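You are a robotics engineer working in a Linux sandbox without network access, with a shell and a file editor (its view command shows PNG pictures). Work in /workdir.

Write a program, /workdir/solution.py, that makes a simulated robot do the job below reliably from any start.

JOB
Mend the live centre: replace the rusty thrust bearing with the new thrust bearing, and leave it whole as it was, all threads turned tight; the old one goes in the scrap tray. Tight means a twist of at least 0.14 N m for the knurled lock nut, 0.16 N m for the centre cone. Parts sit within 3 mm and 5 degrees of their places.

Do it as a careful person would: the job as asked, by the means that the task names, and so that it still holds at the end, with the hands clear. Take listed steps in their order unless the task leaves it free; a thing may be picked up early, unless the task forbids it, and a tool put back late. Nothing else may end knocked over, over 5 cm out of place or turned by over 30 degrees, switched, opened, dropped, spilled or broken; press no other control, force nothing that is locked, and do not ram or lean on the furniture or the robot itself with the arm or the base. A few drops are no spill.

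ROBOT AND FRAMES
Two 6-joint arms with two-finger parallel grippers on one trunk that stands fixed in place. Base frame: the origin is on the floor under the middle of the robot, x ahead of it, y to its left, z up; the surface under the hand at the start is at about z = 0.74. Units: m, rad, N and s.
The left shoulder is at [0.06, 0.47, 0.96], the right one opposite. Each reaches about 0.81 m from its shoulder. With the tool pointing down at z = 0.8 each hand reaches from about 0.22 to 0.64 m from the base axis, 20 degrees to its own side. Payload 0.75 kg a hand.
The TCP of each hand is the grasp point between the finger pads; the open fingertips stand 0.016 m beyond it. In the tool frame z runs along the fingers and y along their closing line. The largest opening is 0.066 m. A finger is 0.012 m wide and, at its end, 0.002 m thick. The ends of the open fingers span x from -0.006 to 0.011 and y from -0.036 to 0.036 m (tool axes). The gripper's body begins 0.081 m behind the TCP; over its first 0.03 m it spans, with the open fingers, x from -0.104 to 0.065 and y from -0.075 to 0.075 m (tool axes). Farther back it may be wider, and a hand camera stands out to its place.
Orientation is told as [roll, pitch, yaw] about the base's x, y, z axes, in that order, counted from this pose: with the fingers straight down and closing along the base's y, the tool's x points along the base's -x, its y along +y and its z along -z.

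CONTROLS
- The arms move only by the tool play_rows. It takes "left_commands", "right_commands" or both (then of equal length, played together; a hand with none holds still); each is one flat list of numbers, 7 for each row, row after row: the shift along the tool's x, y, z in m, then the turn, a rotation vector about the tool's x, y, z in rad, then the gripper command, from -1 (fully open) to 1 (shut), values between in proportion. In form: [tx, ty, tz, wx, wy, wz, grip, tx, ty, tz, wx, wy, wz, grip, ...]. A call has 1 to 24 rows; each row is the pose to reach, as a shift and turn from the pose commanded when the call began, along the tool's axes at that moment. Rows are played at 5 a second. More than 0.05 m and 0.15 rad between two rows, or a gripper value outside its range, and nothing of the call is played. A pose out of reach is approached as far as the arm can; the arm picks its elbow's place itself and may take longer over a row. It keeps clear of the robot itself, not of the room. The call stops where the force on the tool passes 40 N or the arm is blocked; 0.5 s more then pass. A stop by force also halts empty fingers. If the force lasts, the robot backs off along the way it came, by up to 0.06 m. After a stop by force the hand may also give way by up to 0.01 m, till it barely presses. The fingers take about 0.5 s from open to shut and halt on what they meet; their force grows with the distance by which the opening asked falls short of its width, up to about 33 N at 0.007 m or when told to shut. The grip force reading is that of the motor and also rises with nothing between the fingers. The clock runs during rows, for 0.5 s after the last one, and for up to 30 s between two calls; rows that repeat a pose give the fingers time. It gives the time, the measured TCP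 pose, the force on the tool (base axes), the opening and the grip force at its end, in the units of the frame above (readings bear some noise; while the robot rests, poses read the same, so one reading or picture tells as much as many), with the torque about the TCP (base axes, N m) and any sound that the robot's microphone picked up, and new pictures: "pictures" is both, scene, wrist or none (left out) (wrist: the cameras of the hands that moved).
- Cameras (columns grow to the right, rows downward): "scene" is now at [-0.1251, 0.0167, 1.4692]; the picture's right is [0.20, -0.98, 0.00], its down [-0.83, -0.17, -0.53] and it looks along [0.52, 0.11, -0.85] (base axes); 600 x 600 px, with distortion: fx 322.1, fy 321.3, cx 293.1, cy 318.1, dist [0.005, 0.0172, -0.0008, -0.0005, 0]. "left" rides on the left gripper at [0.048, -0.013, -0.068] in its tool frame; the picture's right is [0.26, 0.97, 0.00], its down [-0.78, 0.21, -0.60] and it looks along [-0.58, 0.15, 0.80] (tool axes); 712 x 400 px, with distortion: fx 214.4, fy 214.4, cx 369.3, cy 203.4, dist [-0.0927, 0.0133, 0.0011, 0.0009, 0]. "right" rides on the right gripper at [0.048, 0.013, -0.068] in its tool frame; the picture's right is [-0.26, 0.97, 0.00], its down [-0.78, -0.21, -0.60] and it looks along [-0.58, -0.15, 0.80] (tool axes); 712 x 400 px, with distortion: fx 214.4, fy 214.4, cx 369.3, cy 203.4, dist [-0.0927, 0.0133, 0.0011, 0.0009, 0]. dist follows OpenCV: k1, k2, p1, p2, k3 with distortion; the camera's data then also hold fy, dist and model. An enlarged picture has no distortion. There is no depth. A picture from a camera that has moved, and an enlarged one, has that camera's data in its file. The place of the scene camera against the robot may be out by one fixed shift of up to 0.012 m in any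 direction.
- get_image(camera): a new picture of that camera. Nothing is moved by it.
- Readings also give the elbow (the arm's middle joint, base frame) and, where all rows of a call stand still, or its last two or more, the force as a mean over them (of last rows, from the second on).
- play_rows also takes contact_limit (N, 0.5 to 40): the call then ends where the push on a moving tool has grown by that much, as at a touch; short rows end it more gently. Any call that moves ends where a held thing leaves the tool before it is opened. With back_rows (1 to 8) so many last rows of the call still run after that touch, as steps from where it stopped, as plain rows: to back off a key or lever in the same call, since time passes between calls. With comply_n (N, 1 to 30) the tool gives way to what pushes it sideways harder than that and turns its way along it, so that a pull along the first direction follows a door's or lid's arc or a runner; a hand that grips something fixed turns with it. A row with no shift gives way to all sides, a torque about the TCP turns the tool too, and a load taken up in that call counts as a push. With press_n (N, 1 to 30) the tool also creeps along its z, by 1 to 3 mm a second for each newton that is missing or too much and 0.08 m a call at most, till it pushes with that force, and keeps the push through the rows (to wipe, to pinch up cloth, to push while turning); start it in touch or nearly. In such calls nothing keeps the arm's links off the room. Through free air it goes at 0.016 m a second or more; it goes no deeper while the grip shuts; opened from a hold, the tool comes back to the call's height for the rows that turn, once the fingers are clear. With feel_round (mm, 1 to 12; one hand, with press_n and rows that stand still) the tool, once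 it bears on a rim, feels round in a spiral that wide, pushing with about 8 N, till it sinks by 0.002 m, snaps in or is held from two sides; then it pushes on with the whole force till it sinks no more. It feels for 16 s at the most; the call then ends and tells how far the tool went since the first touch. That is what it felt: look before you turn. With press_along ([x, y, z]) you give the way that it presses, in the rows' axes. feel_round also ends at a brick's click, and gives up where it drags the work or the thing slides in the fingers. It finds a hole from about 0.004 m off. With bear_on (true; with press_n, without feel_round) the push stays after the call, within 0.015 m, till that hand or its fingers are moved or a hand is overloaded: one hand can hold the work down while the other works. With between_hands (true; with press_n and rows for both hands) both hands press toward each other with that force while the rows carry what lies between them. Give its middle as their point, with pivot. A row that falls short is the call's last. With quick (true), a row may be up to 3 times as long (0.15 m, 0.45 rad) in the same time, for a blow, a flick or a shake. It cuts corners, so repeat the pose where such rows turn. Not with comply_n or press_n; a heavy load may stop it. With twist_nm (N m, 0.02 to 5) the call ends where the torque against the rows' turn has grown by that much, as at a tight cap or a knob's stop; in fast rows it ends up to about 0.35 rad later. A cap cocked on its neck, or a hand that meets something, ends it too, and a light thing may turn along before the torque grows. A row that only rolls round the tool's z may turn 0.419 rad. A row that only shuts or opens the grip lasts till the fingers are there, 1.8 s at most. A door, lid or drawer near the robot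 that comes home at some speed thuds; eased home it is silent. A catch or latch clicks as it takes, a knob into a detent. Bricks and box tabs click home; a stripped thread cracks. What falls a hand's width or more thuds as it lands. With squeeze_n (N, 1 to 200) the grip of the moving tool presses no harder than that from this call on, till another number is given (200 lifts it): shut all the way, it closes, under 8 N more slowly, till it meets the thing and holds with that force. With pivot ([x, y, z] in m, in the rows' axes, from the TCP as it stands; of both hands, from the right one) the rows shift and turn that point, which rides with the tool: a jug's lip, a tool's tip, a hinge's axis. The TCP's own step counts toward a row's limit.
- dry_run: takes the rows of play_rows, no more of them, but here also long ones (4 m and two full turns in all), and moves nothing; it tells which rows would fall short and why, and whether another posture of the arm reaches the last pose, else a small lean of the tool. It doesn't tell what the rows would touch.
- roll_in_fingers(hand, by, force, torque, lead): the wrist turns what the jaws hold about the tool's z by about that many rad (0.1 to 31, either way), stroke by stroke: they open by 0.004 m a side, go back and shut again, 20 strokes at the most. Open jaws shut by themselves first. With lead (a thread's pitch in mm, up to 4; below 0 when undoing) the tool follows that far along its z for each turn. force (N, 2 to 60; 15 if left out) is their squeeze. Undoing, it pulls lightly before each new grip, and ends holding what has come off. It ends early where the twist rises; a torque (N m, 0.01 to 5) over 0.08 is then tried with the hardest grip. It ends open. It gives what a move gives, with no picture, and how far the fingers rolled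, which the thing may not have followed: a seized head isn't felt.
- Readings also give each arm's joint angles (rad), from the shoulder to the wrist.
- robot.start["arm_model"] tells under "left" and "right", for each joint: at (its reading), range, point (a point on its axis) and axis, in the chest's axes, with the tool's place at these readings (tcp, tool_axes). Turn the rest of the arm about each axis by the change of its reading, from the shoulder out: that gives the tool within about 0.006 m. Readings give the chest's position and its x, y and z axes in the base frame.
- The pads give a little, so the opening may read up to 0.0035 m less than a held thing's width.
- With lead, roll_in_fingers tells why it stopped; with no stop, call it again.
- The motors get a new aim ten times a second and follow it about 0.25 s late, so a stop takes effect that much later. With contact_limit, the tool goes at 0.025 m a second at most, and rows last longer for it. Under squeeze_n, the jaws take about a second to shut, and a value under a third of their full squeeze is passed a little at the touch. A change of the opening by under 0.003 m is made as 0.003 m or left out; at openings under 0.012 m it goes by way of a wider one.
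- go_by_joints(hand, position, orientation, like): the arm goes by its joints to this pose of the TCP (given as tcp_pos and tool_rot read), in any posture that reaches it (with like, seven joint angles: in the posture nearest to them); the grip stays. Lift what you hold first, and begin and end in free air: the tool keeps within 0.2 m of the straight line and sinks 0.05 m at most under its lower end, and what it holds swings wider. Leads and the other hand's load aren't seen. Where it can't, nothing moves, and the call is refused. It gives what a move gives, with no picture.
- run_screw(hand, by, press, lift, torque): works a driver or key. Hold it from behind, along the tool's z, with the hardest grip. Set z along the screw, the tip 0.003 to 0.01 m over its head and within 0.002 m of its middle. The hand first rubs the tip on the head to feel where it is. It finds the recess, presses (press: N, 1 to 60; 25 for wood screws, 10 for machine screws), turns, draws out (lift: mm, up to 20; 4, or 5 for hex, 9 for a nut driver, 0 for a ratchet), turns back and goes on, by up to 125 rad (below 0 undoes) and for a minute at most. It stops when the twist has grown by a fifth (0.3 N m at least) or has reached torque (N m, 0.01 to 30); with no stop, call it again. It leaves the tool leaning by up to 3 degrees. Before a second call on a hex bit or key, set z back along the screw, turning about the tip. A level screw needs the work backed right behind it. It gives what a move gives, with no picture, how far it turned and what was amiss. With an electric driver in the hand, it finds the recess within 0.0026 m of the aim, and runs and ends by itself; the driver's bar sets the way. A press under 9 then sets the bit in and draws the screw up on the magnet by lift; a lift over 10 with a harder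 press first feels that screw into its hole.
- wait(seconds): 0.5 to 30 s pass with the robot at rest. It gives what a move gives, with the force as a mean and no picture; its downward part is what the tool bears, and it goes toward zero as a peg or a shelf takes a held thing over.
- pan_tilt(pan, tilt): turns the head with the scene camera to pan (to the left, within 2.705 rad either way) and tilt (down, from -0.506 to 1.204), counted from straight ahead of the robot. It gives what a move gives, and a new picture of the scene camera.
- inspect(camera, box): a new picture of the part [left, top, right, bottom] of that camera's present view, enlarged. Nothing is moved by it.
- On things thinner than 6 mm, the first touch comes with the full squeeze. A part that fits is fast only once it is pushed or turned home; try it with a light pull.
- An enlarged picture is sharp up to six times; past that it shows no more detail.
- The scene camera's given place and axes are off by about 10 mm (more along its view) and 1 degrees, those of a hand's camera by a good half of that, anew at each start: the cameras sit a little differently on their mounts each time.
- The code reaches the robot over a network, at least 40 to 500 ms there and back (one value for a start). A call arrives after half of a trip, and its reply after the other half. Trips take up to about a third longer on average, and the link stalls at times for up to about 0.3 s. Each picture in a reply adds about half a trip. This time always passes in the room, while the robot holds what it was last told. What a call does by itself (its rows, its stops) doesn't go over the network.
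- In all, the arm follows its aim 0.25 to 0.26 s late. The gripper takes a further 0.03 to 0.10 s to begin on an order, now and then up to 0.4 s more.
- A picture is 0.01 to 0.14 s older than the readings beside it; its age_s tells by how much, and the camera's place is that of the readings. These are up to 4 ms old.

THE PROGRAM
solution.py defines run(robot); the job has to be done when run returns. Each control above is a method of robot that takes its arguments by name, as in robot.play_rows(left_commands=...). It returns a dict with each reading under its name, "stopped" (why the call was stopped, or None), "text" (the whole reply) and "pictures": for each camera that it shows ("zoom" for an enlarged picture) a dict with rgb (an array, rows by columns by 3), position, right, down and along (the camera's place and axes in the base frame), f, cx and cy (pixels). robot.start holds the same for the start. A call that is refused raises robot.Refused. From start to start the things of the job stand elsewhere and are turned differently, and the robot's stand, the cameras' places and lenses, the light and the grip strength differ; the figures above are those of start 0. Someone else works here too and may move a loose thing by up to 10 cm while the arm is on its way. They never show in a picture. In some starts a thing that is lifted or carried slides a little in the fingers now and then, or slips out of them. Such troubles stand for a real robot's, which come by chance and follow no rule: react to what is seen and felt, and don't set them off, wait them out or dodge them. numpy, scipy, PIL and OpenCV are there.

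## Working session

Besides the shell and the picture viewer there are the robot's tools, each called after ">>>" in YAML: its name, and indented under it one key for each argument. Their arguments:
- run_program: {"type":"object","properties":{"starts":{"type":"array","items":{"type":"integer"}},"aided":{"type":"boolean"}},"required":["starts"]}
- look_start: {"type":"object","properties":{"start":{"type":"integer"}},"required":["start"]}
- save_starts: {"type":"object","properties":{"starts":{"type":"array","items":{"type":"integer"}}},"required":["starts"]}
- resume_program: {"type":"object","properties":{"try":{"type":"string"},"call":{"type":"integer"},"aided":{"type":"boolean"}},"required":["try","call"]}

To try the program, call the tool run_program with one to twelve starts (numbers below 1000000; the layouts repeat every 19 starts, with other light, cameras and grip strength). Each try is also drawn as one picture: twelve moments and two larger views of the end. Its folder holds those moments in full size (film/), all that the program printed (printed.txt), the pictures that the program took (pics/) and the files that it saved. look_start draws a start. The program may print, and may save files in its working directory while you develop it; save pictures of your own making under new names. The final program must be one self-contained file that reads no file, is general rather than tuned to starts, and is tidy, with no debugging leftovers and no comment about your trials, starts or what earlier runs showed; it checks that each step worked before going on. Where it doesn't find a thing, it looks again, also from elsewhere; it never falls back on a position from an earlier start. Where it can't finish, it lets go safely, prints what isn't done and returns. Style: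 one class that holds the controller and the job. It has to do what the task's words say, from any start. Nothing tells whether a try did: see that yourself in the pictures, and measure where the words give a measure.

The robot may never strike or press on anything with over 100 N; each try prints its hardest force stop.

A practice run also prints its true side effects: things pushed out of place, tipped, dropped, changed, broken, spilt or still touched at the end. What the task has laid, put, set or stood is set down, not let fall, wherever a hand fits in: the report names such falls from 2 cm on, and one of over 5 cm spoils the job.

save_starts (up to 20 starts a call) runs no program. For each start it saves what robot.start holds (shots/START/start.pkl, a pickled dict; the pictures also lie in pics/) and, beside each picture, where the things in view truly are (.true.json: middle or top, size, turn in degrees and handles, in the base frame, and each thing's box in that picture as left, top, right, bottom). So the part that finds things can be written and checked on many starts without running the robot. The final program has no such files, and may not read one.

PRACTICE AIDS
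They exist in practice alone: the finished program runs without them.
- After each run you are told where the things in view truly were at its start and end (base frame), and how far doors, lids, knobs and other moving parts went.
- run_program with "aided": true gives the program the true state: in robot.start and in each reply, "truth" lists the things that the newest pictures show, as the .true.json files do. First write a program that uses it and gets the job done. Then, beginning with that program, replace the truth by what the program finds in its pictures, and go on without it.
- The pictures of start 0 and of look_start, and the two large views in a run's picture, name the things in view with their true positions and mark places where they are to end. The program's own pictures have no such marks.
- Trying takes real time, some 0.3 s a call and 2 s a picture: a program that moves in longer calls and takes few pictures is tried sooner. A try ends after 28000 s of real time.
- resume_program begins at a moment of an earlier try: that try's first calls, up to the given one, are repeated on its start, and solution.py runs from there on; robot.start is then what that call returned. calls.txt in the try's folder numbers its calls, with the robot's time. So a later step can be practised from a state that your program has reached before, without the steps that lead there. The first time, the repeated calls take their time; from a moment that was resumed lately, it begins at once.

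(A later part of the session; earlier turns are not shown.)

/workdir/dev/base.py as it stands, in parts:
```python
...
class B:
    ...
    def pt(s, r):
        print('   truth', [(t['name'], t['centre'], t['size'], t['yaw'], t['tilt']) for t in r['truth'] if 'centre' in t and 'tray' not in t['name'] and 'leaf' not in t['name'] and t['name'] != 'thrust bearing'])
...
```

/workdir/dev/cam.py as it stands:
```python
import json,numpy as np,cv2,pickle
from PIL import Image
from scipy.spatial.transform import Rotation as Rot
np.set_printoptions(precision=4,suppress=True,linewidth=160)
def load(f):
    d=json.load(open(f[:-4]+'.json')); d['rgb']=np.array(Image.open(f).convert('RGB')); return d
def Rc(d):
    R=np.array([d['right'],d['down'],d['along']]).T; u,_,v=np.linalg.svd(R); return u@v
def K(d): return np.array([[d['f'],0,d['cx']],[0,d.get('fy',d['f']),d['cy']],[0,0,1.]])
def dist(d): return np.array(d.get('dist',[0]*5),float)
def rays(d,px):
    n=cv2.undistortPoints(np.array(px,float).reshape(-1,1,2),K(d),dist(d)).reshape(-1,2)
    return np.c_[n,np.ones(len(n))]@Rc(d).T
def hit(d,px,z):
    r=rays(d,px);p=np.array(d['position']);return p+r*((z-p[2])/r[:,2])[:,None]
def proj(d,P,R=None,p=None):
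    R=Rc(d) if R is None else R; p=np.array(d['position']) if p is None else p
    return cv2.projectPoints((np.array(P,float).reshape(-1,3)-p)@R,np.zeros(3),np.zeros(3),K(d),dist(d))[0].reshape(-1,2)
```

View /tmp/m.png

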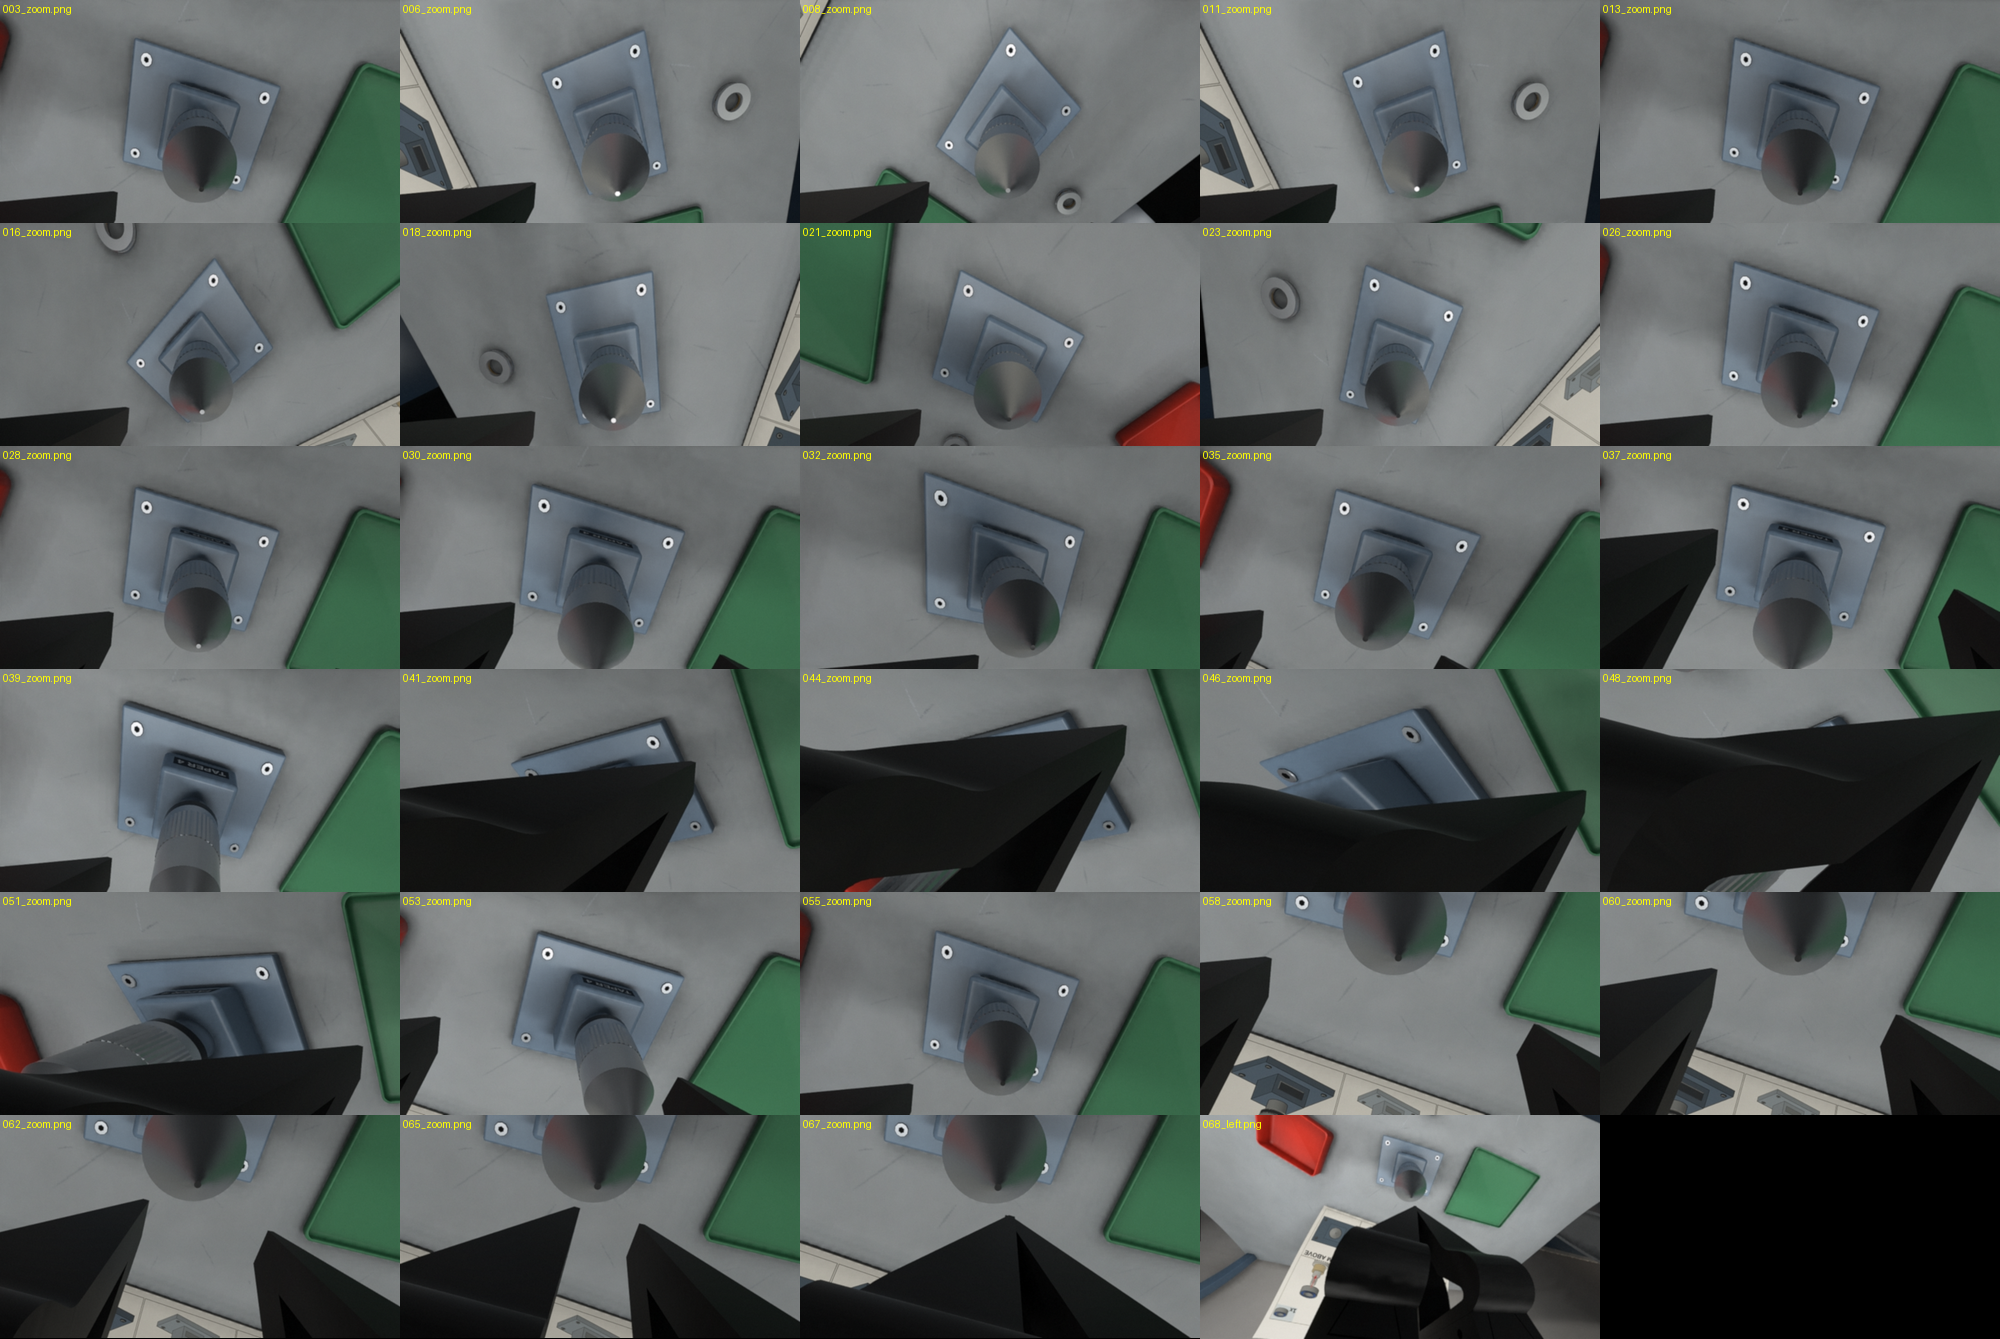

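```bash
cd /workdir; cat >> dev/cam.py <<'E'
import glob
def runlog(run):
    """list of (n,name,kw,reading,{cam:picture},last full reading)"""
    L=pickle.load(open(f'{run}/log.pkl','rb')); fs=sorted(f for f in glob.glob(f'{run}/pics/*.png'))
    groups={}
    for f in fs:
        b=f.split('/')[-1][:-4]; groups.setdefault(int(b.split('_')[0]),{})[b.split('_')[1]]=f
    keys=sorted(groups); withp=[e for e in L if e[3]['cams']]; keys=keys[len(keys)-len(withp):]
    m={e[0]:groups[k] for e,k in zip(withp,keys)}; out=[]; last=None
    for n,name,kw,d in L:
        if 'left_tcp_pos' in d: last=d
        out.append((n,name,kw,d,m.get(n,{}),last))
    return out
DOWN = np.diag([-1., 1., -1.])
def rpy(r): return Rot.from_euler('xyz', r).as_matrix() @ DOWN
def rv(v): return Rot.from_rotvec(v).as_matrix()
def vec(R): return Rot.from_matrix(R).as_rotvec()
def rectify(d,c,z,half,res,R=None,p=None):
    n=int(half/res); g=np.arange(-n,n+1)*res; X,Y=np.meshgrid(g,g)
    R=Rc(d) if R is None else R; p=np.array(d['position']) if p is None else p
    q=(np.stack([X+c[0],Y+c[1],X*0+z],-1)-p)@R
    u=(d['cx']+d['f']*q[...,0]/q[...,2]).astype('f4'); v=(d['cy']+d['f']*q[...,1]/q[...,2]).astype('f4')
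    return cv2.remap(d['rgb'],u,v,cv2.INTER_CUBIC),u,v
def screws(d,c,z=0.755,R=None,p=None):
    res=0.0003
    im,u,v=rectify(d,c,z,0.11,res,R,p)
    g=cv2.GaussianBlur(im.astype('f4').mean(2),(0,0),1.2); L=np.log(g+12)
    ring=None
    for a in np.arange(12)*np.pi/6:
        s=cv2.warpAffine(L,np.array([[1,0,0.0031/res*np.cos(a)],[0,1,0.0031/res*np.sin(a)]]),L.shape[::-1])
        ring=s if ring is None else np.minimum(ring,s)
    r=cv2.GaussianBlur(ring-L,(0,0),1.0)
    ys,xs=np.nonzero((r==cv2.dilate(r,np.ones((15,15))))&(r>0.3))
    out=[]
    for y,x in zip(ys,xs):
        cx,cy=float(x),float(y); yy,xx=np.mgrid[-10:11,-10:11]; rr=np.hypot(xx,yy)
        for _ in range(3):
            P=cv2.getRectSubPix(g,(21,21),(cx,cy)); lo=P[rr<2].mean(); hi=np.median(P[(rr>8.5)&(rr<10.5)])
            w=np.clip(((lo+0.65*(hi-lo))-P)/(0.4*(hi-lo)+1e-6),0,1)*(rr<10)
            if w.sum()<1: break
            cx+=(w*xx).sum()/w.sum(); cy+=(w*yy).sum()/w.sum()
        n=(len(g)-1)/2
        out.append((c[0]+(cx-n)*res,c[1]+(cy-n)*res,cv2.getRectSubPix(u,(1,1),(cx,cy))[0,0],cv2.getRectSubPix(v,(1,1),(cx,cy))[0,0],r[y,x]))
    return np.array(out).reshape(-1,5),im
E
cat > /tmp/a.py <<'E'
import sys; sys.path.insert(0,'/workdir/dev')
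from cam import *
obs={}
for run in ['007_start0','007_start5','007_start12','007_start2']:
    L=runlog('runs/'+run); c=[t for t in L[0][3]['truth'] if t['name']=='centre cone'][0]['centre']; O=[]
    for n,name,kw,r,pics,last in L[1:48]:
        if 'zoom' not in pics: continue
        d=load(pics['zoom']); S,im=screws(d,c)
        if n==3: Image.fromarray(im).save('/tmp/r.png'); print(sorted(r.keys()))
        M={}
        for s in S:
            k=(int(np.sign(s[0]-c[0])),int(np.sign(s[1]-c[1]))); e=np.hypot(s[0]-c[0]-k[0]*0.038,s[1]-c[1]-k[1]*0.053)
            if e<0.03 and (k not in M or M[k][4]<s[4]): M[k]=s
        if run=='007_start5':print(n,len(S),[ (k,np.round((M[k][:2]-c[:2]-np.array(k)*[.038,.053])*1e3,1).tolist(),round(M[k][4],1)) for k in M])
        d.pop('rgb'); O.append((n,d,last,M))
    obs[run]=(c,L[0][3]['arm_model'],O)
pickle.dump(obs,open('/tmp/obs.pkl','wb'))
E
python3 /tmp/a.py | sed 's/np.float64//g'
```

```text
['2.26 times; it has an f, cx and cy of its own', 'cams', 'stopped', 'text', 'truth']
['2.28 times; it has an f, cx and cy of its own', 'cams', 'stopped', 'text', 'truth']
3 4 [((1, -1), [7.8, -14.2], (2.0)), ((-1, -1), [6.3, -12.1], (1.9)), ((1, 1), [9.1, -12.8], (2.0)), ((-1, 1), [8.4, -11.7], (2.0))]
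5 3 [((1, -1), [8.7, -10.4], (2.0)), ((-1, -1), [7.4, -8.6], (2.0)), ((-1, 1), [9.9, -8.5], (2.1))]
7 3 [((1, -1), [6.3, -6.8], (1.6)), ((-1, -1), [5.7, -4.9], (1.9)), ((1, 1), [8.6, -5.3], (1.7))]
9 3 [((1, -1), [9.0, -10.0], (2.0)), ((-1, -1), [7.8, -8.2], (2.0)), ((-1, 1), [10.3, -8.1], (2.2))]
11 4 [((1, -1), [7.4, -14.1], (2.0)), ((-1, -1), [5.8, -12.1], (1.9)), ((1, 1), [8.6, -12.8], (2.0)), ((-1, 1), [7.9, -11.7], (2.0))]
13 3 [((-1, -1), [2.0, -12.8], (1.9)), ((1, 1), [4.8, -13.4], (2.1)), ((-1, 1), [4.2, -11.8], (1.8))]
15 3 [((1, -1), [0.1, -11.6], (1.9)), ((1, 1), [2.2, -10.1], (1.6)), ((-1, 1), [1.8, -8.5], (2.0))]
17 3 [((1, -1), [1.2, -7.3], (1.7)), ((1, 1), [3.5, -6.1], (1.5)), ((-1, 1), [3.4, -4.6], (1.9))]
19 3 [((-1, -1), [0.1, -11.5], (2.1)), ((1, 1), [2.9, -12.1], (1.7)), ((-1, 1), [2.5, -10.4], (2.1))]
21 4 [((1, -1), [7.5, -14.1], (2.0)), ((-1, -1), [6.0, -12.1], (1.9)), ((1, 1), [8.8, -12.8], (2.0)), ((-1, 1), [8.1, -11.7], (2.0))]
23 5 [((1, -1), [9.5, -16.3], (2.0)), ((-1, -1), [7.6, -14.5], (1.9)), ((1, 1), [10.4, -14.8], (2.0)), ((-1, 1), [9.3, -13.7], (1.9))]
25 6 [((1, -1), [8.4, -16.0], (1.9)), ((-1, -1), [6.2, -13.9], (1.9)), ((1, 1), [9.2, -14.2], (2.0)), ((-1, 1), [8.0, -13.0], (1.9))]
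27 3 [((1, -1), [5.4, -15.7], (2.0)), ((-1, -1), [4.0, -13.4], (2.0)), ((-1, 1), [6.6, -13.5], (1.9))]
29 4 [((1, -1), [8.7, -11.8], (2.0)), ((-1, -1), [7.0, -9.9], (1.8)), ((1, 1), [9.6, -9.9], (2.1)), ((-1, 1), [8.6, -9.1], (2.0))]
31 6 [((1, -1), [9.3, -14.8], (1.9)), ((-1, -1), [7.3, -13.1], (1.9)), ((1, 1), [9.5, -13.2], (1.9)), ((-1, 1), [8.3, -12.4], (1.9))]
33 4 [((1, -1), [5.6, -19.4], (1.8)), ((-1, -1), [2.6, -16.6], (1.8)), ((1, 1), [6.7, -16.9], (1.8)), ((-1, 1), [4.9, -14.9], (1.9))]
35 3 [((-1, -1), [1.4, -12.7], (1.6)), ((1, 1), [6.0, -12.7], (1.8)), ((-1, 1), [3.7, -9.5], (2.0))]
37 1 [((1, 1), [4.9, -14.1], (1.6))]
39 2 [((-1, -1), [-2.9, -5.6], (1.3)), ((-1, 1), [0.1, -3.8], (1.7))]
41 1 [((-1, 1), [0.2, -1.5], (1.5))]
43 2 [((-1, -1), [3.3, -7.0], (1.7)), ((-1, 1), [5.5, -5.5], (2.0))]
45 4 [((1, -1), [8.4, -17.6], (1.9)), ((-1, -1), [6.4, -16.0], (1.7)), ((-1, 1), [7.7, -16.2], (2.0))]
47 4 [((1, -1), [7.4, -14.0], (2.0)), ((-1, -1), [5.9, -12.0], (1.9)), ((1, 1), [8.8, -12.7], (2.0)), ((-1, 1), [8.0, -11.5], (2.0))]
['2.28 times; it has an f, cx and cy of its own', 'cams', 'stopped', 'text', 'truth']
['2.30 times; it has an f, cx and cy of its own', 'cams', 'stopped', 'text', 'truth']
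```

```bash
cd /workdir; cat > dev/kin.py <<'E'
from cam import *
IDX=[0,1,3,4,5,6]
def fk(m,q):
    R=np.eye(3);t=np.array([0,0,0.96]);ax=[];pt=[]
    for k,i in enumerate(IDX):
        a=np.array(m['axis'][i]);a=a/np.linalg.norm(a);p=np.array(m['point'][i])
        ax.append(R@a);pt.append(R@p+t)
        Q=rv(a*(q[k]-m['at'][i])); t=t+R@(p-Q@p); R=R@Q
    u,_,v=np.linalg.svd(np.array(m['tool_axes']).T)
    return R@np.array(m['tcp'])+t,R@u@v,np.array(ax),np.array(pt)
E
cat > /tmp/a.py <<'E'
import sys; sys.path.insert(0,'/workdir/dev')
from kin import *
from scipy.optimize import least_squares
obs=pickle.load(open('/tmp/obs.pkl','rb'))
for run,(c,am,O) in obs.items():
    A=[];E=[]
    for n,d,l,M in O:
        p,R=np.array(l['left_tcp_pos']),rpy(l['left_tool_rot'])
        A.append(np.r_[R.T@(d['position']-p),vec(R.T@Rc(d))])
        p2,R2,_,_=fk(am['left'],np.array(l['left_joint angles'])[IDX]); E.append(np.r_[p2-p,vec(R2@R.T)])
    print(run,np.mean(A,0).round(5).tolist(),np.std(A,0),'fk',np.abs(E).max(0))
    for n,d,l,M in O:
        if len(M)<3: continue
        P=np.array([[c[0]+k[0]*0.038,c[1]+k[1]*0.053,0.755] for k in M]); uv=np.array([M[k][2:4] for k in M])
        f=lambda x:np.r_[(proj(d,P,rv(x[3:])@Rc(d),d['position']+x[:3])-uv).ravel(),x[3:]*0.1]
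        s=least_squares(f,np.zeros(6))
        if run in('007_start0','007_start5'):print(n,len(M),(s.x[:3]*1e3).round(1),np.degrees(s.x[3:]).round(2),np.abs(s.fun).max().round(2),np.array(l['left_joint angles'])[IDX])
E
python3 /tmp/a.py
```

```text
007_start0 [0.04733, -0.01264, -0.06755, -0.54487, -0.41779, 1.2633] [0.0002 0.0002 0.0002 0.0016 0.0012 0.0009] fk [0.0006 0.0009 0.0006 0.0023 0.0032 0.003 ]
3 4 [-0.4 -7.   1.3] [ 1.49 -0.45  0.15] 0.58 [0.738 0.538 1.084 0.002 1.529 0.737]
5 3 [ 0.7 -2.1  1. ] [ 0.89 -0.86 -0.03] 0.0 [ 0.745  0.539  1.119 -0.002  1.485  1.745]
7 3 [3.5 3.2 1.9] [ 0.48 -0.31  0.02] 0.0 [0.745 0.538 1.1   0.002 1.508 2.742]
9 3 [ 1.1 -2.5  1. ] [ 0.94 -0.78  0.01] 0.0 [ 0.745  0.536  1.101 -0.002  1.51   1.749]
11 4 [ -6.1 -15.1  -0.3] [ 3.04 -1.65  0.42] 1.62 [0.744 0.527 1.107 0.002 1.51  0.745]
13 3 [-1.3 -3.6  2.4] [ 1.01 -0.02  0.02] 0.0 [ 0.744  0.525  1.101  0.     1.511 -0.255]
15 3 [-1.4  0.6  2.8] [0.93 0.09 0.01] 0.0 [ 0.742  0.525  1.108  0.     1.501 -1.262]
17 3 [1.5 7.3 1.9] [0.02 0.15 0.08] 0.0 [ 0.742  0.525  1.101 -0.002  1.511 -2.258]
19 3 [-1.1 -3.4  2.9] [1.31 0.18 0.03] 0.0 [ 0.742  0.525  1.101  0.     1.511 -0.766]
21 4 [ -6.9 -15.4  -0.2] [ 3.09 -1.76  0.42] 1.68 [ 0.744  0.525  1.108 -0.002  1.501  0.744]
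23 4 [ 3.5 -3.4  1.9] [0.73 0.24 0.08] 0.05 [0.787 0.464 1.089 0.002 1.616 0.785]
25 4 [ 3.2 -3.2  2. ] [ 0.76  0.19 -0.03] 0.07 [0.789 0.454 1.253 0.    1.436 0.791]
27 3 [ 3.3 -3.4  1.2] [0.67 0.15 0.13] 0.0 [ 0.805  0.658  0.899 -0.169  1.74   0.798]
29 4 [ 2.5 -3.5  2.2] [ 0.81  0.27 -0.18] 0.03 [0.668 0.443 1.333 0.199 1.239 0.611]
31 4 [ 3.2 -3.6  1.5] [ 0.8   0.22 -0.03] 0.02 [0.757 0.471 1.216 0.141 1.571 0.747]
33 4 [ 2.4 -3.2  2.1] [ 0.66  0.02 -0.15] 0.02 [ 0.895  0.319  1.518 -0.201  1.176  0.955]
45 3 [ 2.4 -4.   1.3] [ 0.83 -0.13  0.03] 0.0 [ 0.915  0.534  1.042 -0.016  1.552  0.915]
47 3 [ 3.6 -3.4  1.7] [0.7  0.26 0.03] 0.0 [ 0.745  0.536  1.086 -0.003  1.518  0.75 ]
007_start5 [0.0475, -0.01245, -0.0675, -0.54401, -0.41786, 1.26587] [0.0004 0.0003 0.0002 0.0019 0.0015 0.0011] fk [0.0007 0.0007 0.0005 0.0017 0.003  0.0017]
3 4 [ 2.3  3.2 -1. ] [1.64 1.91 1.19] 0.06 [0.817 0.157 1.658 0.002 1.326 0.815]
5 3 [ 0.7  1.3 -3.1] [1.56 1.76 1.25] 0.0 [ 0.826  0.159  1.676 -0.005  1.307  1.827]
7 3 [ 4.9  2.2 -4.5] [0.83 2.37 1.26] 0.0 [0.824 0.159 1.681 0.002 1.304 2.81 ]
9 3 [-0.1  1.  -3.2] [1.55 1.68 1.24] 0.0 [0.824 0.159 1.679 0.    1.306 1.838]
11 4 [ 2.1  3.4 -1. ] [1.62 1.8  1.19] 0.07 [0.82  0.159 1.67  0.    1.314 0.817]
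13 3 [-1.8  7.6 -1.5] [0.86 0.45 1.22] 0.0 [ 0.82   0.161  1.669  0.     1.314 -0.183]
15 3 [ 0.1  3.7 -1.4] [1.17 0.44 1.24] 0.0 [ 0.819  0.161  1.669  0.     1.314 -1.18 ]
17 3 [ 2.9  2.9 -2.9] [0.74 1.2  1.22] 0.0 [ 0.819  0.161  1.669  0.     1.312 -2.183]
19 3 [ 1.   5.8 -1.1] [1.05 0.72 1.21] 0.0 [ 0.82   0.161  1.672  0.002  1.311 -0.689]
21 4 [ 1.9  3.1 -1. ] [1.67 1.8  1.21] 0.05 [0.824 0.161 1.672 0.    1.309 0.826]
23 4 [ 1.8  3.1 -1.5] [1.76 1.74 1.1 ] 0.07 [0.88  0.082 1.632 0.    1.445 0.881]
25 4 [ 2.3  3.  -1.4] [1.86 1.8  1.24] 0.07 [0.881 0.086 1.759 0.002 1.274 0.881]
27 3 [ 2.2  3.2 -0.6] [2.09 1.53 1.48] 0.0 [ 0.894  0.284  1.562 -0.148  1.492  0.92 ]
29 4 [ 2.1  2.6 -1.1] [1.37 2.11 0.92] 0.04 [0.733 0.089 1.831 0.195 1.082 0.648]
31 4 [ 1.8  2.9 -0.1] [1.78 1.87 0.88] 0.05 [0.834 0.122 1.758 0.161 1.379 0.794]
33 4 [ 3.4  4.2 -3.1] [2.02 1.28 1.8 ] 0.03 [ 1.038  0.014  1.923 -0.234  1.105  1.134]
35 3 [0.7 2.8 0.1] [0.9  1.66 1.4 ] 0.0 [ 0.511 -0.195  2.276  0.003  1.042  0.003]
45 3 [ 2.3  3.2 -2.3] [2.21 1.48 1.21] 0.0 [ 1.035  0.18   1.595 -0.012  1.368  1.031]
47 4 [ 2.3  3.2 -1.2] [1.67 1.88 1.23] 0.08 [ 0.822  0.175  1.665 -0.002  1.314  0.831]
007_start12 [0.04761, -0.01273, -0.06748, -0.54524, -0.41772, 1.26329] [0.0003 0.0003 0.0003 0.0022 0.0014 0.0014] fk [0.0005 0.0005 0.0008 0.0027 0.003  0.0024]
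007_start2 [0.04741, -0.01282, -0.06746, -0.54427, -0.41854, 1.26311] [0.0002 0.0002 0.0002 0.0008 0.0016 0.0009] fk [0.0005 0.0007 0.0008 0.0019 0.0018 0.0024]
```

```bash
cd /workdir; cat > /tmp/a.py <<'E'
import sys; sys.path.insert(0,'/workdir/dev')
from kin import *
from scipy.optimize import least_squares
obs=pickle.load(open('/tmp/obs.pkl','rb'))
RM=rv([-0.5445,-0.4180,1.2635]); PM=np.array([0.0475,-0.0127,-0.0675])
def grav(ax,pt,p,R):
    ms=[(1.0,(pt[1]+pt[2])/2,2),(0.8,(pt[2]+pt[3])/2,3),(0.5,pt[4],4),(0.7,p-0.11*R[:,2],6)]
    return np.array([sum(ax[j]@np.cross(x-pt[j],[0,0,-9.81*m]) for m,x,k in ms if j<k) for j in range(6)])
for run,(c,am,O) in obs.items():
    D=[]
    for n,d,l,M in O:
        if not M: continue
        q=np.array(l['left_joint angles'])[IDX];p2,R2,ax,pt=fk(am['left'],q)
        P=np.array([[k[0]*0.038,k[1]*0.053,0] for k in M]); uv=np.array([M[k][2:4] for k in M])
        J=np.r_[np.cross(ax,p2-pt).T,ax.T]; tau=J.T@np.r_[l['left_force'],l['left_ft_torque']]
        D.append((n,d,ax,pt,P,uv,grav(ax,pt,p2,R2),tau))
    def f(x,full=False):
        out=[]
        for n,d,ax,pt,P,uv,g,tau in D:
            R=Rc(d);p=np.array(d['position'])
            Rt=R@RM.T; p=p+Rt@x[:3]; R=Rt@rv(x[3:6])@RM
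            dq=x[6:12]+x[12:18]*g*use
            for j in range(5,-1,-1):
                Q=rv(ax[j]*dq[j]);p=pt[j]+Q@(p-pt[j]);R=Q@R
            out.append((proj(d,P+[c[0],c[1],0.755],R,p)-uv))
        if full: return out
        return np.r_[np.concatenate(out).ravel(),x[:3]/0.005*.1,x[3:6]/0.01*.1,x[6:12]/0.03*.1,x[12:18]/0.01*.1]
    for use in (0,1):
        s=least_squares(f,np.zeros(18),x_scale=0.01); s=least_squares(f,s.x,loss='cauchy',f_scale=0.4,x_scale=0.01)
        print(run,'mount',(s.x[:3]*1e3).round(1),np.degrees(s.x[3:6]).round(2),'dq',np.degrees(s.x[6:12]).round(2),'flex',np.degrees(s.x[12:]).round(2),'med',np.median(np.abs(s.fun)).round(2))
    if run in('007_start5','007_start12'):
      for e,r in zip(D,f(s.x,True)): print('  ',e[0],r.round(1).tolist(),e[6].round(1)[1:5],e[7].round(1))
E
python3 /tmp/a.py
```

```text
007_start0 mount [-1.5 -2.7 -0.7] [-0.06  0.3   1.48] dq [ 0.1  -0.3   0.2  -0.67  0.14  1.64] flex [0. 0. 0. 0. 0. 0.] med 0.2
007_start0 mount [-1.  -3.  -5.3] [0.05 0.15 0.47] dq [ 0.08  0.78 -0.25 -0.65  0.08  0.59] flex [ 0.   -0.04  0.05 -1.21 -1.28  0.  ] med 0.22
007_start5 mount [1.2 2.3 1.3] [-0.26  0.18 -0.08] dq [-0.78  1.28 -1.59  0.42  2.62  0.3 ] flex [0. 0. 0. 0. 0. 0.] med 0.24
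007_start5 mount [2.5 0.4 0.3] [-0.53 -0.12 -0.69] dq [-1.18  1.72 -1.8   0.81  2.66 -0.8 ] flex [ 0.   -0.02  0.01 -1.09  1.03 -0.01] med 0.23
   3 [[-0.4, -0.4], [-0.2, -0.7], [-0.2, -0.3], [-0.3, -0.4]] [ 6.8  4.2 -0.   0. ] [-0.2 -0.8 -0.6  0.   0.1  0. ]
   5 [[-0.4, 0.4], [-0.2, 0.6], [-0.4, -0.0]] [6.8 4.2 0.  0. ] [-0.  -0.8 -0.7 -0.   0.1 -0.1]
   7 [[0.1, 0.2], [-0.1, 0.2], [0.1, 0.0]] [ 6.8  4.2 -0.  -0. ] [ 0.  -0.   0.7 -0.   0.4  0. ]
   9 [[0.0, -0.5], [0.3, -0.3], [-0.0, -0.6]] [ 6.8  4.2 -0.  -0. ] [-0.2  0.4  1.  -0.1  0.4  0. ]
   11 [[-0.6, 0.2], [-0.2, 0.1], [-0.3, 0.2], [-0.5, 0.3]] [ 6.8  4.2 -0.  -0. ] [ 0.1  0.5  1.6  0.1  0.8 -0. ]
   13 [[-0.0, -0.6], [0.0, -0.2], [-0.1, -0.3]] [ 6.8  4.2 -0.  -0. ] [ 0.2 -0.   0.8  0.1  0.7 -0. ]
   15 [[-0.1, 0.3], [0.1, -0.0], [0.2, -0.2]] [ 6.8  4.2 -0.  -0. ] [-0.1  0.1  0.6 -0.1  0.5  0. ]
   17 [[0.4, 0.7], [0.0, 0.3], [0.3, -0.2]] [ 6.8  4.2 -0.   0. ] [-0.1 -0.3 -0.3 -0.1  0.1 -0. ]
   19 [[0.1, -0.5], [0.3, -0.0], [0.3, -0.2]] [ 6.8  4.2 -0.  -0. ] [-0.2 -0.3 -1.3 -0.1 -0.7 -0. ]
   21 [[-0.4, -0.2], [-0.2, -0.5], [-0.2, -0.1], [-0.3, -0.2]] [ 6.8  4.2 -0.  -0. ] [-0.4  0.1  0.1 -0.1 -0.1  0. ]
   23 [[0.4, -0.1], [0.8, 0.1], [0.2, -0.2], [-0.0, 0.1]] [ 6.3  4.3 -0.  -0. ] [ 0.2  0.7  0.6  0.2 -0.1  0. ]
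   25 [[1.3, 0.2], [1.8, 0.4], [1.1, 0.1], [1.0, 0.3]] [ 6.3  4.2 -0.   0. ] [-0.4 -0.9 -0.5 -0.2  0.2 -0. ]
   27 [[2.1, -0.0], [3.0, -0.3], [2.5, 0.2]] [ 7.5  4.   0.1 -0.1] [-0.1  0.3  1.7  0.2  1.   0. ]
   29 [[0.2, 0.1], [0.4, 0.2], [0.3, -0.0], [0.0, -0.1]] [ 6.3  4.1 -0.1  0.1] [-0.1  0.1 -1.5  0.  -1.   0. ]
   31 [[5.9, -0.0], [6.7, 0.2], [5.3, 0.1], [5.5, 0.0]] [ 6.4  4.  -0.1 -0.1] [ 0.1  0.4  1.8 -0.   0.9  0. ]
   33 [[0.3, 0.1], [1.2, 0.4], [-0.2, -0.2], [-0.1, 0.3]] [5.7 4.1 0.1 0.1] [ 0.1  0.3 -1.7 -0.1 -1.1  0. ]
   35 [[2.2, -0.3], [0.0, 0.0], [1.2, 0.1]] [ 3.8  3.8 -0.   0. ] [ 0.1 -0.1 -1.5 -0.  -1.1 -0. ]
   37 [[-0.2, -0.2]] [ 4.2  3.1 -0.   0. ] [ 0.1 -0.3 -0.3  0.1  0.1  0. ]
   39 [[-8.8, 0.1], [-8.4, 0.0]] [ 5.4  3.1 -0.  -0. ] [ 0.   0.3  1.2 -0.1  0.5 -0. ]
   41 [[-3.1, 2.0]] [ 3.8  3.6 -0.  -0. ] [ 0.1 -0.2 -1.6 -0.  -1.  -0. ]
   43 [[-0.0, 1.9], [-1.7, 2.2]] [ 3.6  4.1  0.  -0. ] [-0.   0.3  0.3  0.  -0.2 -0. ]
   45 [[2.6, 0.3], [3.1, 0.2], [2.3, 0.1]] [ 7.   4.2  0.  -0. ] [0.1 0.4 1.7 0.1 0.9 0. ]
   47 [[-0.2, -0.3], [0.0, -0.4], [-0.1, -0.3], [-0.3, -0.3]] [ 6.9  4.2  0.  -0. ] [ 0.1 -0.3 -2.1 -0.  -1.2 -0. ]
007_start12 mount [-6.4 -4.6  1.7] [ 0.07 -0.71 -1.24] dq [ 0.3  -0.85  1.06 -0.33 -1.77 -0.73] flex [0. 0. 0. 0. 0. 0.] med 0.17
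007_start12 mount [-8.5 -6.4  1.6] [ 0.16 -0.5  -4.59] dq [ 0.45 -1.    1.42 -0.49 -1.75 -3.88] flex [ 0.    0.02 -0.09  0.28 -0.38 -0.  ] med 0.17
   3 [[0.6, 0.1], [0.4, 0.5], [2.3, 0.7], [0.5, 0.2]] [ 7.6  4.2 -0.   0. ] [ 0.2 -1.  -1.   0.  -0.2 -0. ]
   5 [[0.2, 0.4], [-0.2, 0.4], [0.2, 0.0]] [7.6 4.2 0.  0. ] [-0.  -0.5 -0.2 -0.   0.2 -0. ]
   7 [[0.0, 0.1], [0.1, -0.1], [0.1, 0.4]] [ 7.6  4.2  0.  -0. ] [ 0.1  0.3  0.7  0.1  0.5 -0. ]
   9 [[-0.3, 0.7], [-0.1, 0.7], [0.1, 0.3]] [ 7.6  4.2  0.  -0. ] [ 0.2  0.1 -0.3 -0.  -0.3  0. ]
   11 [[0.0, -0.1], [-0.3, 0.0], [-0.1, -0.3]] [ 7.6  4.2 -0.  -0. ] [ 0.  -0.2 -0.5  0.  -0.4 -0. ]
   13 [[0.2, 0.3], [0.3, -0.1], [0.1, -0.0]] [ 7.6  4.2  0.  -0. ] [ 0.1  0.4 -1.2  0.  -1.  -0. ]
   15 [[0.9, 0.0], [0.8, -0.2], [0.9, -0.0], [0.6, 0.2]] [ 7.6  4.2  0.  -0. ] [-0.4  0.7 -0.4 -0.2 -0.6  0. ]
   17 [[0.7, 0.3], [0.2, -0.1], [-0.1, 0.2], [-0.1, 0.5]] [ 7.6  4.2 -0.  -0. ] [ 0.   0.6 -0.8 -0.  -0.8  0. ]
   19 [[0.2, -0.1], [0.1, -0.3], [-0.1, -0.2]] [ 7.6  4.2 -0.  -0. ] [ 0.2  0.4 -1.4  0.2 -1.1  0. ]
   21 [[0.3, 0.6], [0.1, 1.0], [0.1, 0.6]] [ 7.6  4.2 -0.  -0. ] [-0.   0.7 -0.6 -0.  -0.8 -0. ]
   23 [[-0.4, -0.1], [-0.1, -0.0], [0.1, -0.3], [0.2, -0.1]] [ 7.   4.3  0.  -0. ] [-0.1  0.9  0.4  0.  -0.3 -0. ]
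   25 [[-0.5, -0.1], [-0.2, -0.2], [-0.2, -0.3], [-0.1, -0.1]] [7.  4.2 0.  0. ] [ 0.2 -0.7 -0.5  0.2  0.1  0. ]
   27 [[-0.2, 0.2], [0.1, 0.1], [0.0, -0.1]] [ 8.4  4.1  0.1 -0.1] [ 0.2 -0.   1.5  0.2  1.   0. ]
   29 [[-0.0, -0.1], [-0.2, 0.0], [-0.0, -0.0], [-0.1, -0.0]] [ 7.2  4.2 -0.1  0.1] [-0.6 -0.  -1.9 -0.1 -1.2 -0. ]
   31 [[-1.4, 0.0], [-1.9, 0.0], [-1.6, -0.1], [-1.2, -0.0]] [ 7.2  4.1 -0.1 -0.1] [ 0.1  0.3  1.6 -0.   0.8  0. ]
   33 [[-0.9, -0.5], [-0.5, -0.2], [-0.0, 0.2], [-0.2, -0.3]] [6.3 4.1 0.1 0.1] [ 0.1  0.2 -1.4 -0.1 -1.  -0. ]
   35 [[-0.7, 1.6], [-0.1, 1.6]] [ 4.9  3.8 -0.   0. ] [ 0.4  0.4 -1.   0.2 -1.  -0. ]
   37 [[0.0, 2.6]] [ 5.2  3.3 -0.   0. ] [-0.  -0.7 -0.7 -0.  -0.   0. ]
   39 [[0.0, -0.0], [0.9, -0.4]] [ 6.5  3.3  0.  -0. ] [-0.2  0.2  1.6  0.   0.8  0. ]
   43 [[-0.8, -0.1], [0.3, -0.5]] [ 4.8  4.1  0.  -0. ] [-0.2  0.8  0.6 -0.1 -0.2  0. ]
   45 [[-0.8, -0.1], [-1.1, 0.0], [-0.9, 0.1]] [7.6 4.3 0.  0. ] [0.1 0.5 1.7 0.1 0.9 0. ]
   47 [[0.2, -0.3], [0.4, -0.2], [0.5, -0.5]] [7.7 4.2 0.  0. ] [ 0.2 -0.7 -0.2  0.1  0.3 -0. ]
007_start2 mount [-9.1  7.7  6. ] [ 0.1  -0.07  2.85] dq [ 0.09  0.26 -0.66 -1.38  2.26  2.54] flex [0. 0. 0. 0. 0. 0.] med 0.24
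007_start2 mount [-7.2  5.8  0.3] [-0.11 -0.48  1.66] dq [-0.07  2.42 -1.94 -1.22  2.64  1.15] flex [-0.   -0.1   0.08 -2.16 -0.15  0.  ] med 0.18
```

```bash
cd /workdir; python3 - <<'E'
import sys; sys.path.insert(0,'/workdir/dev')
from cam import *
ims=[]
for run in ['007_start5','007_start2']:
    fs=sorted(glob.glob(f'runs/{run}/pics/*zoom.png'))[-5:]
    ims.append(np.vstack([(255*(np.array(Image.open(f).convert('RGB'))/255.)**0.55).astype('u1') for f in (fs[0],fs[2],fs[3])]))
Image.fromarray(np.hstack(ims)).save('/tmp/m.png')
E
```

```text
(no output)
```

View /tmp/m.png

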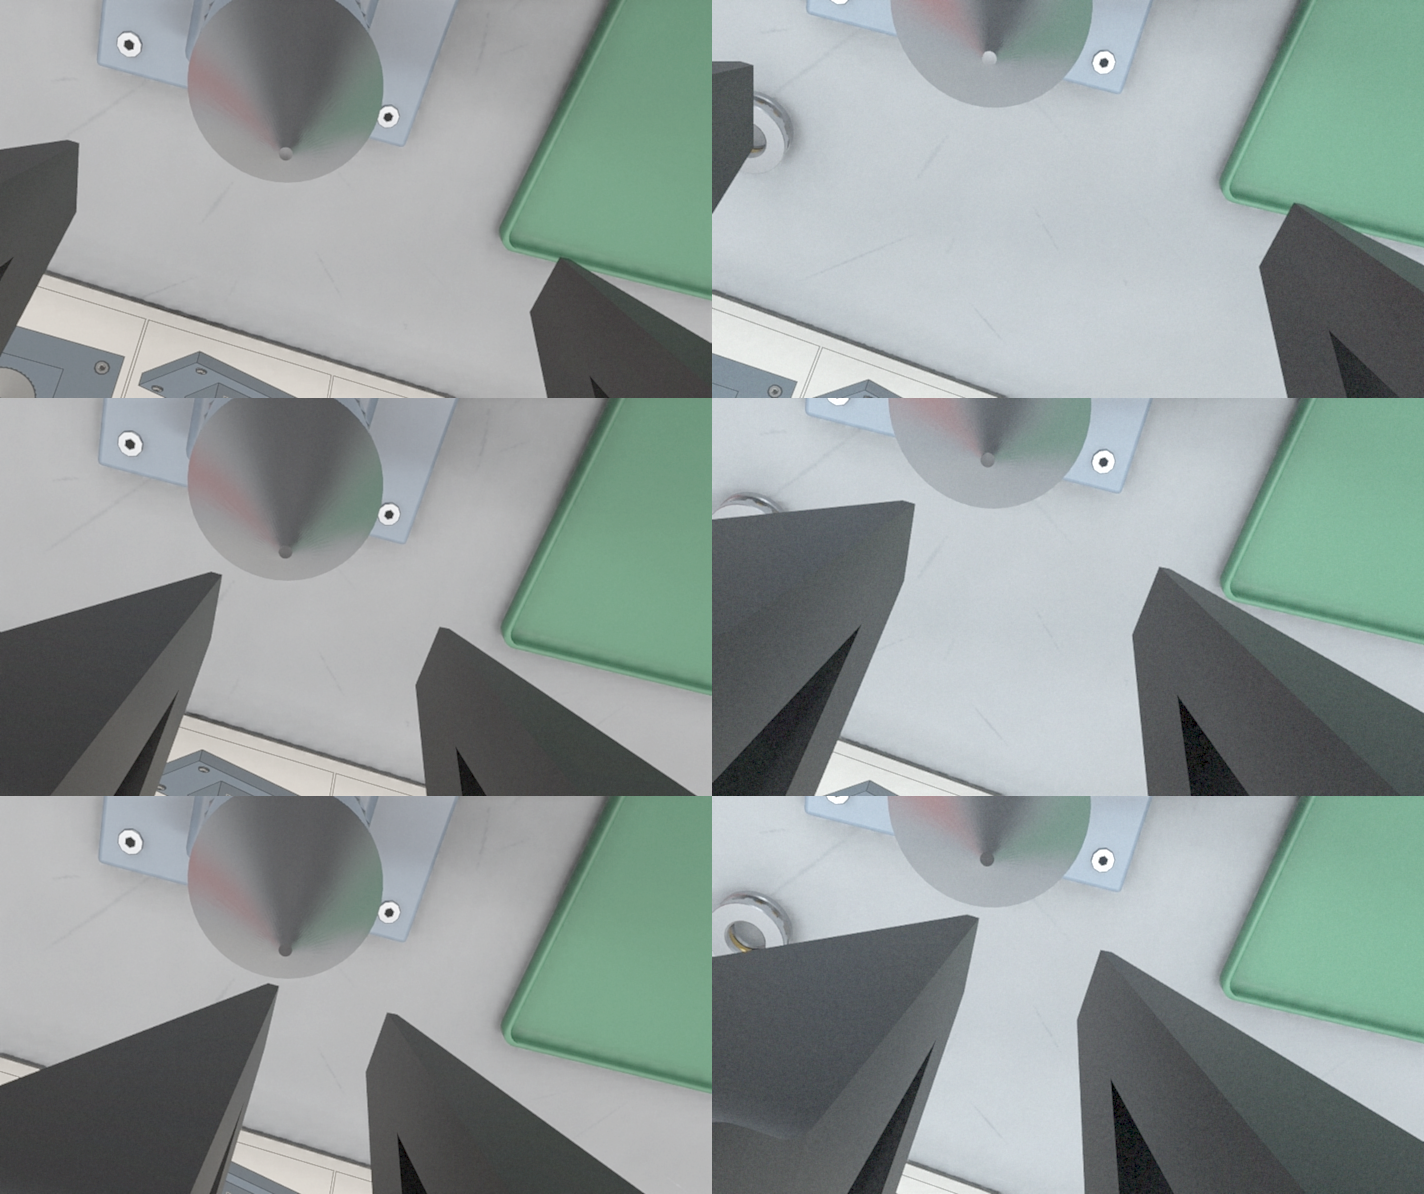

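```bash
cd /workdir; cat > /tmp/f.py <<'E'
import sys; sys.path.insert(0,'/workdir/dev')
from kin import *
from scipy.optimize import least_squares
from scipy.ndimage import map_coordinates
obs=pickle.load(open('/tmp/obs.pkl','rb'))
RM=rv([-0.5445,-0.4180,1.2635]); PM=np.array([0.0475,-0.0127,-0.0675])
F={}
for run in obs:
    L=runlog('runs/'+run); F[run]=[]
    for n,name,kw,r,pics,last in L[48:56]:
        if 'zoom' not in pics: continue
        d=load(pics['zoom']); g=cv2.GaussianBlur(d['rgb'].astype('f4').mean(2),(0,0),1); bg=np.median(g[g>70])
        m=(g<0.5*bg+10).astype('u1'); m=cv2.morphologyEx(m,cv2.MORPH_OPEN,np.ones((3,3)))
        cs=[c for c in cv2.findContours(m,cv2.RETR_EXTERNAL,cv2.CHAIN_APPROX_NONE)[0] if cv2.contourArea(c)>1500 and c[:,0,1].max()>250]
        cs.sort(key=lambda c:c[:,0,0].mean())
        print(run,last['left_gripper_width'],[cv2.approxPolyDP(c,1.6,True)[:,0].tolist() for c in cs]) if run[-1] in '5' else 0
        F[run].append((d,last['left_gripper_width'],g,cs))
pickle.dump(F,open('/tmp/F.pkl','wb'))
d=F['007_start5'][0][0]
def onz(d,px,off,k,val):
    r=np.c_[(np.array(px)-[d['cx'],d['cy']])/d['f'],np.ones(len(px))]@RM.T; p=PM+off
    return p+r*((val-p[k])/r[:,k])[:,None]
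print(onz(d,[(70,140),(79,143),(76,211),(530,313),(560,257),(568,259)],np.array([1.2,2.3,1.3])/1e3,2,0.016))
print(onz(d,[(79,143),(76,211),(0,342)],np.array([1.2,2.3,1.3])/1e3,1,-0.033))
print(onz(d,[(560,257),(530,313),(547,397)],np.array([1.2,2.3,1.3])/1e3,1,0.033))
E
python3 /tmp/f.py
```

```text
007_start5 0.0661 [[[0, 150], [0, 361], [3, 355], [58, 369], [60, 373], [51, 397], [75, 397], [77, 395], [79, 397], [109, 397], [122, 357], [20, 329], [16, 326], [17, 320], [43, 273], [411, 385], [444, 397], [453, 397], [428, 387], [416, 385], [48, 270], [47, 265], [75, 212], [78, 144], [64, 140]], [[140, 382], [142, 384], [197, 363], [202, 366], [195, 368], [195, 371], [202, 371], [199, 374], [205, 374], [210, 369], [267, 397], [291, 397], [200, 352], [144, 373]], [[517, 219], [509, 234], [509, 242], [513, 247], [557, 258], [530, 311], [547, 397], [711, 397], [711, 343], [622, 291], [584, 266], [597, 267], [706, 295], [711, 295], [711, 284], [704, 285], [690, 279], [676, 278], [662, 272], [651, 272], [640, 267], [627, 266], [612, 260], [598, 259], [587, 254], [574, 253], [563, 248], [521, 238], [518, 235], [517, 225], [519, 219]]]
007_start5 0.045 [[[0, 193], [0, 397], [113, 397], [124, 358], [106, 353], [103, 348], [125, 299], [435, 391], [448, 397], [459, 397], [452, 393], [129, 296], [129, 288], [155, 228], [162, 163], [151, 160]], [[143, 384], [200, 364], [205, 367], [197, 369], [200, 374], [209, 374], [211, 369], [269, 397], [293, 397], [204, 353], [145, 375]], [[490, 241], [464, 297], [478, 397], [711, 397], [710, 376], [542, 270], [508, 246]], [[511, 232], [510, 239], [517, 247], [711, 293], [711, 283], [697, 277], [680, 276], [673, 272], [659, 271], [648, 266], [631, 264], [623, 260], [606, 258], [531, 239], [523, 235], [520, 228], [514, 228]]]
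007_start5 0.0301 [[[0, 234], [0, 397], [153, 397], [156, 392], [166, 390], [160, 384], [164, 376], [197, 363], [206, 367], [198, 368], [198, 370], [204, 371], [201, 374], [208, 374], [210, 368], [269, 397], [294, 397], [204, 353], [167, 366], [165, 362], [183, 316], [419, 386], [426, 390], [427, 397], [694, 397], [446, 230], [439, 230], [416, 285], [425, 377], [423, 385], [185, 312], [185, 308], [209, 243], [220, 184], [220, 177], [212, 174]], [[511, 233], [511, 241], [518, 247], [711, 293], [711, 284], [700, 279], [686, 278], [671, 272], [657, 271], [645, 266], [632, 265], [620, 260], [612, 260], [599, 255], [587, 254], [571, 248], [528, 239], [516, 229], [513, 229]]]
007_start5 0.0149 [[[0, 257], [0, 260], [40, 273], [37, 276], [0, 289], [0, 397], [224, 397], [227, 394], [231, 397], [252, 397], [229, 386], [226, 383], [228, 377], [270, 397], [294, 397], [230, 365], [240, 333], [369, 371], [372, 375], [373, 397], [642, 397], [399, 220], [390, 217], [386, 219], [366, 275], [371, 362], [369, 368], [243, 330], [241, 328], [263, 253], [277, 190], [271, 188], [262, 189], [47, 271], [13, 259]], [[511, 233], [511, 241], [515, 246], [711, 293], [711, 284], [700, 279], [686, 278], [671, 272], [661, 272], [645, 266], [632, 265], [620, 260], [607, 259], [595, 254], [586, 254], [570, 248], [528, 239], [521, 235], [516, 228]]]
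[[ 0.0073 -0.0334  0.016 ]
 [ 0.0072 -0.0323  0.016 ]
 [-0.0029 -0.0322  0.016 ]
 [-0.003   0.0346  0.016 ]
 [ 0.0072  0.0345  0.016 ]
 [ 0.0072  0.0357  0.016 ]]
[[ 0.0058 -0.033   0.0187]
 [-0.0047 -0.033   0.0189]
 [-0.0059 -0.033  -0.0087]]
[[ 0.0086  0.033   0.0133]
 [-0.0012  0.033   0.0131]
 [-0.004   0.033  -0.0015]]
```

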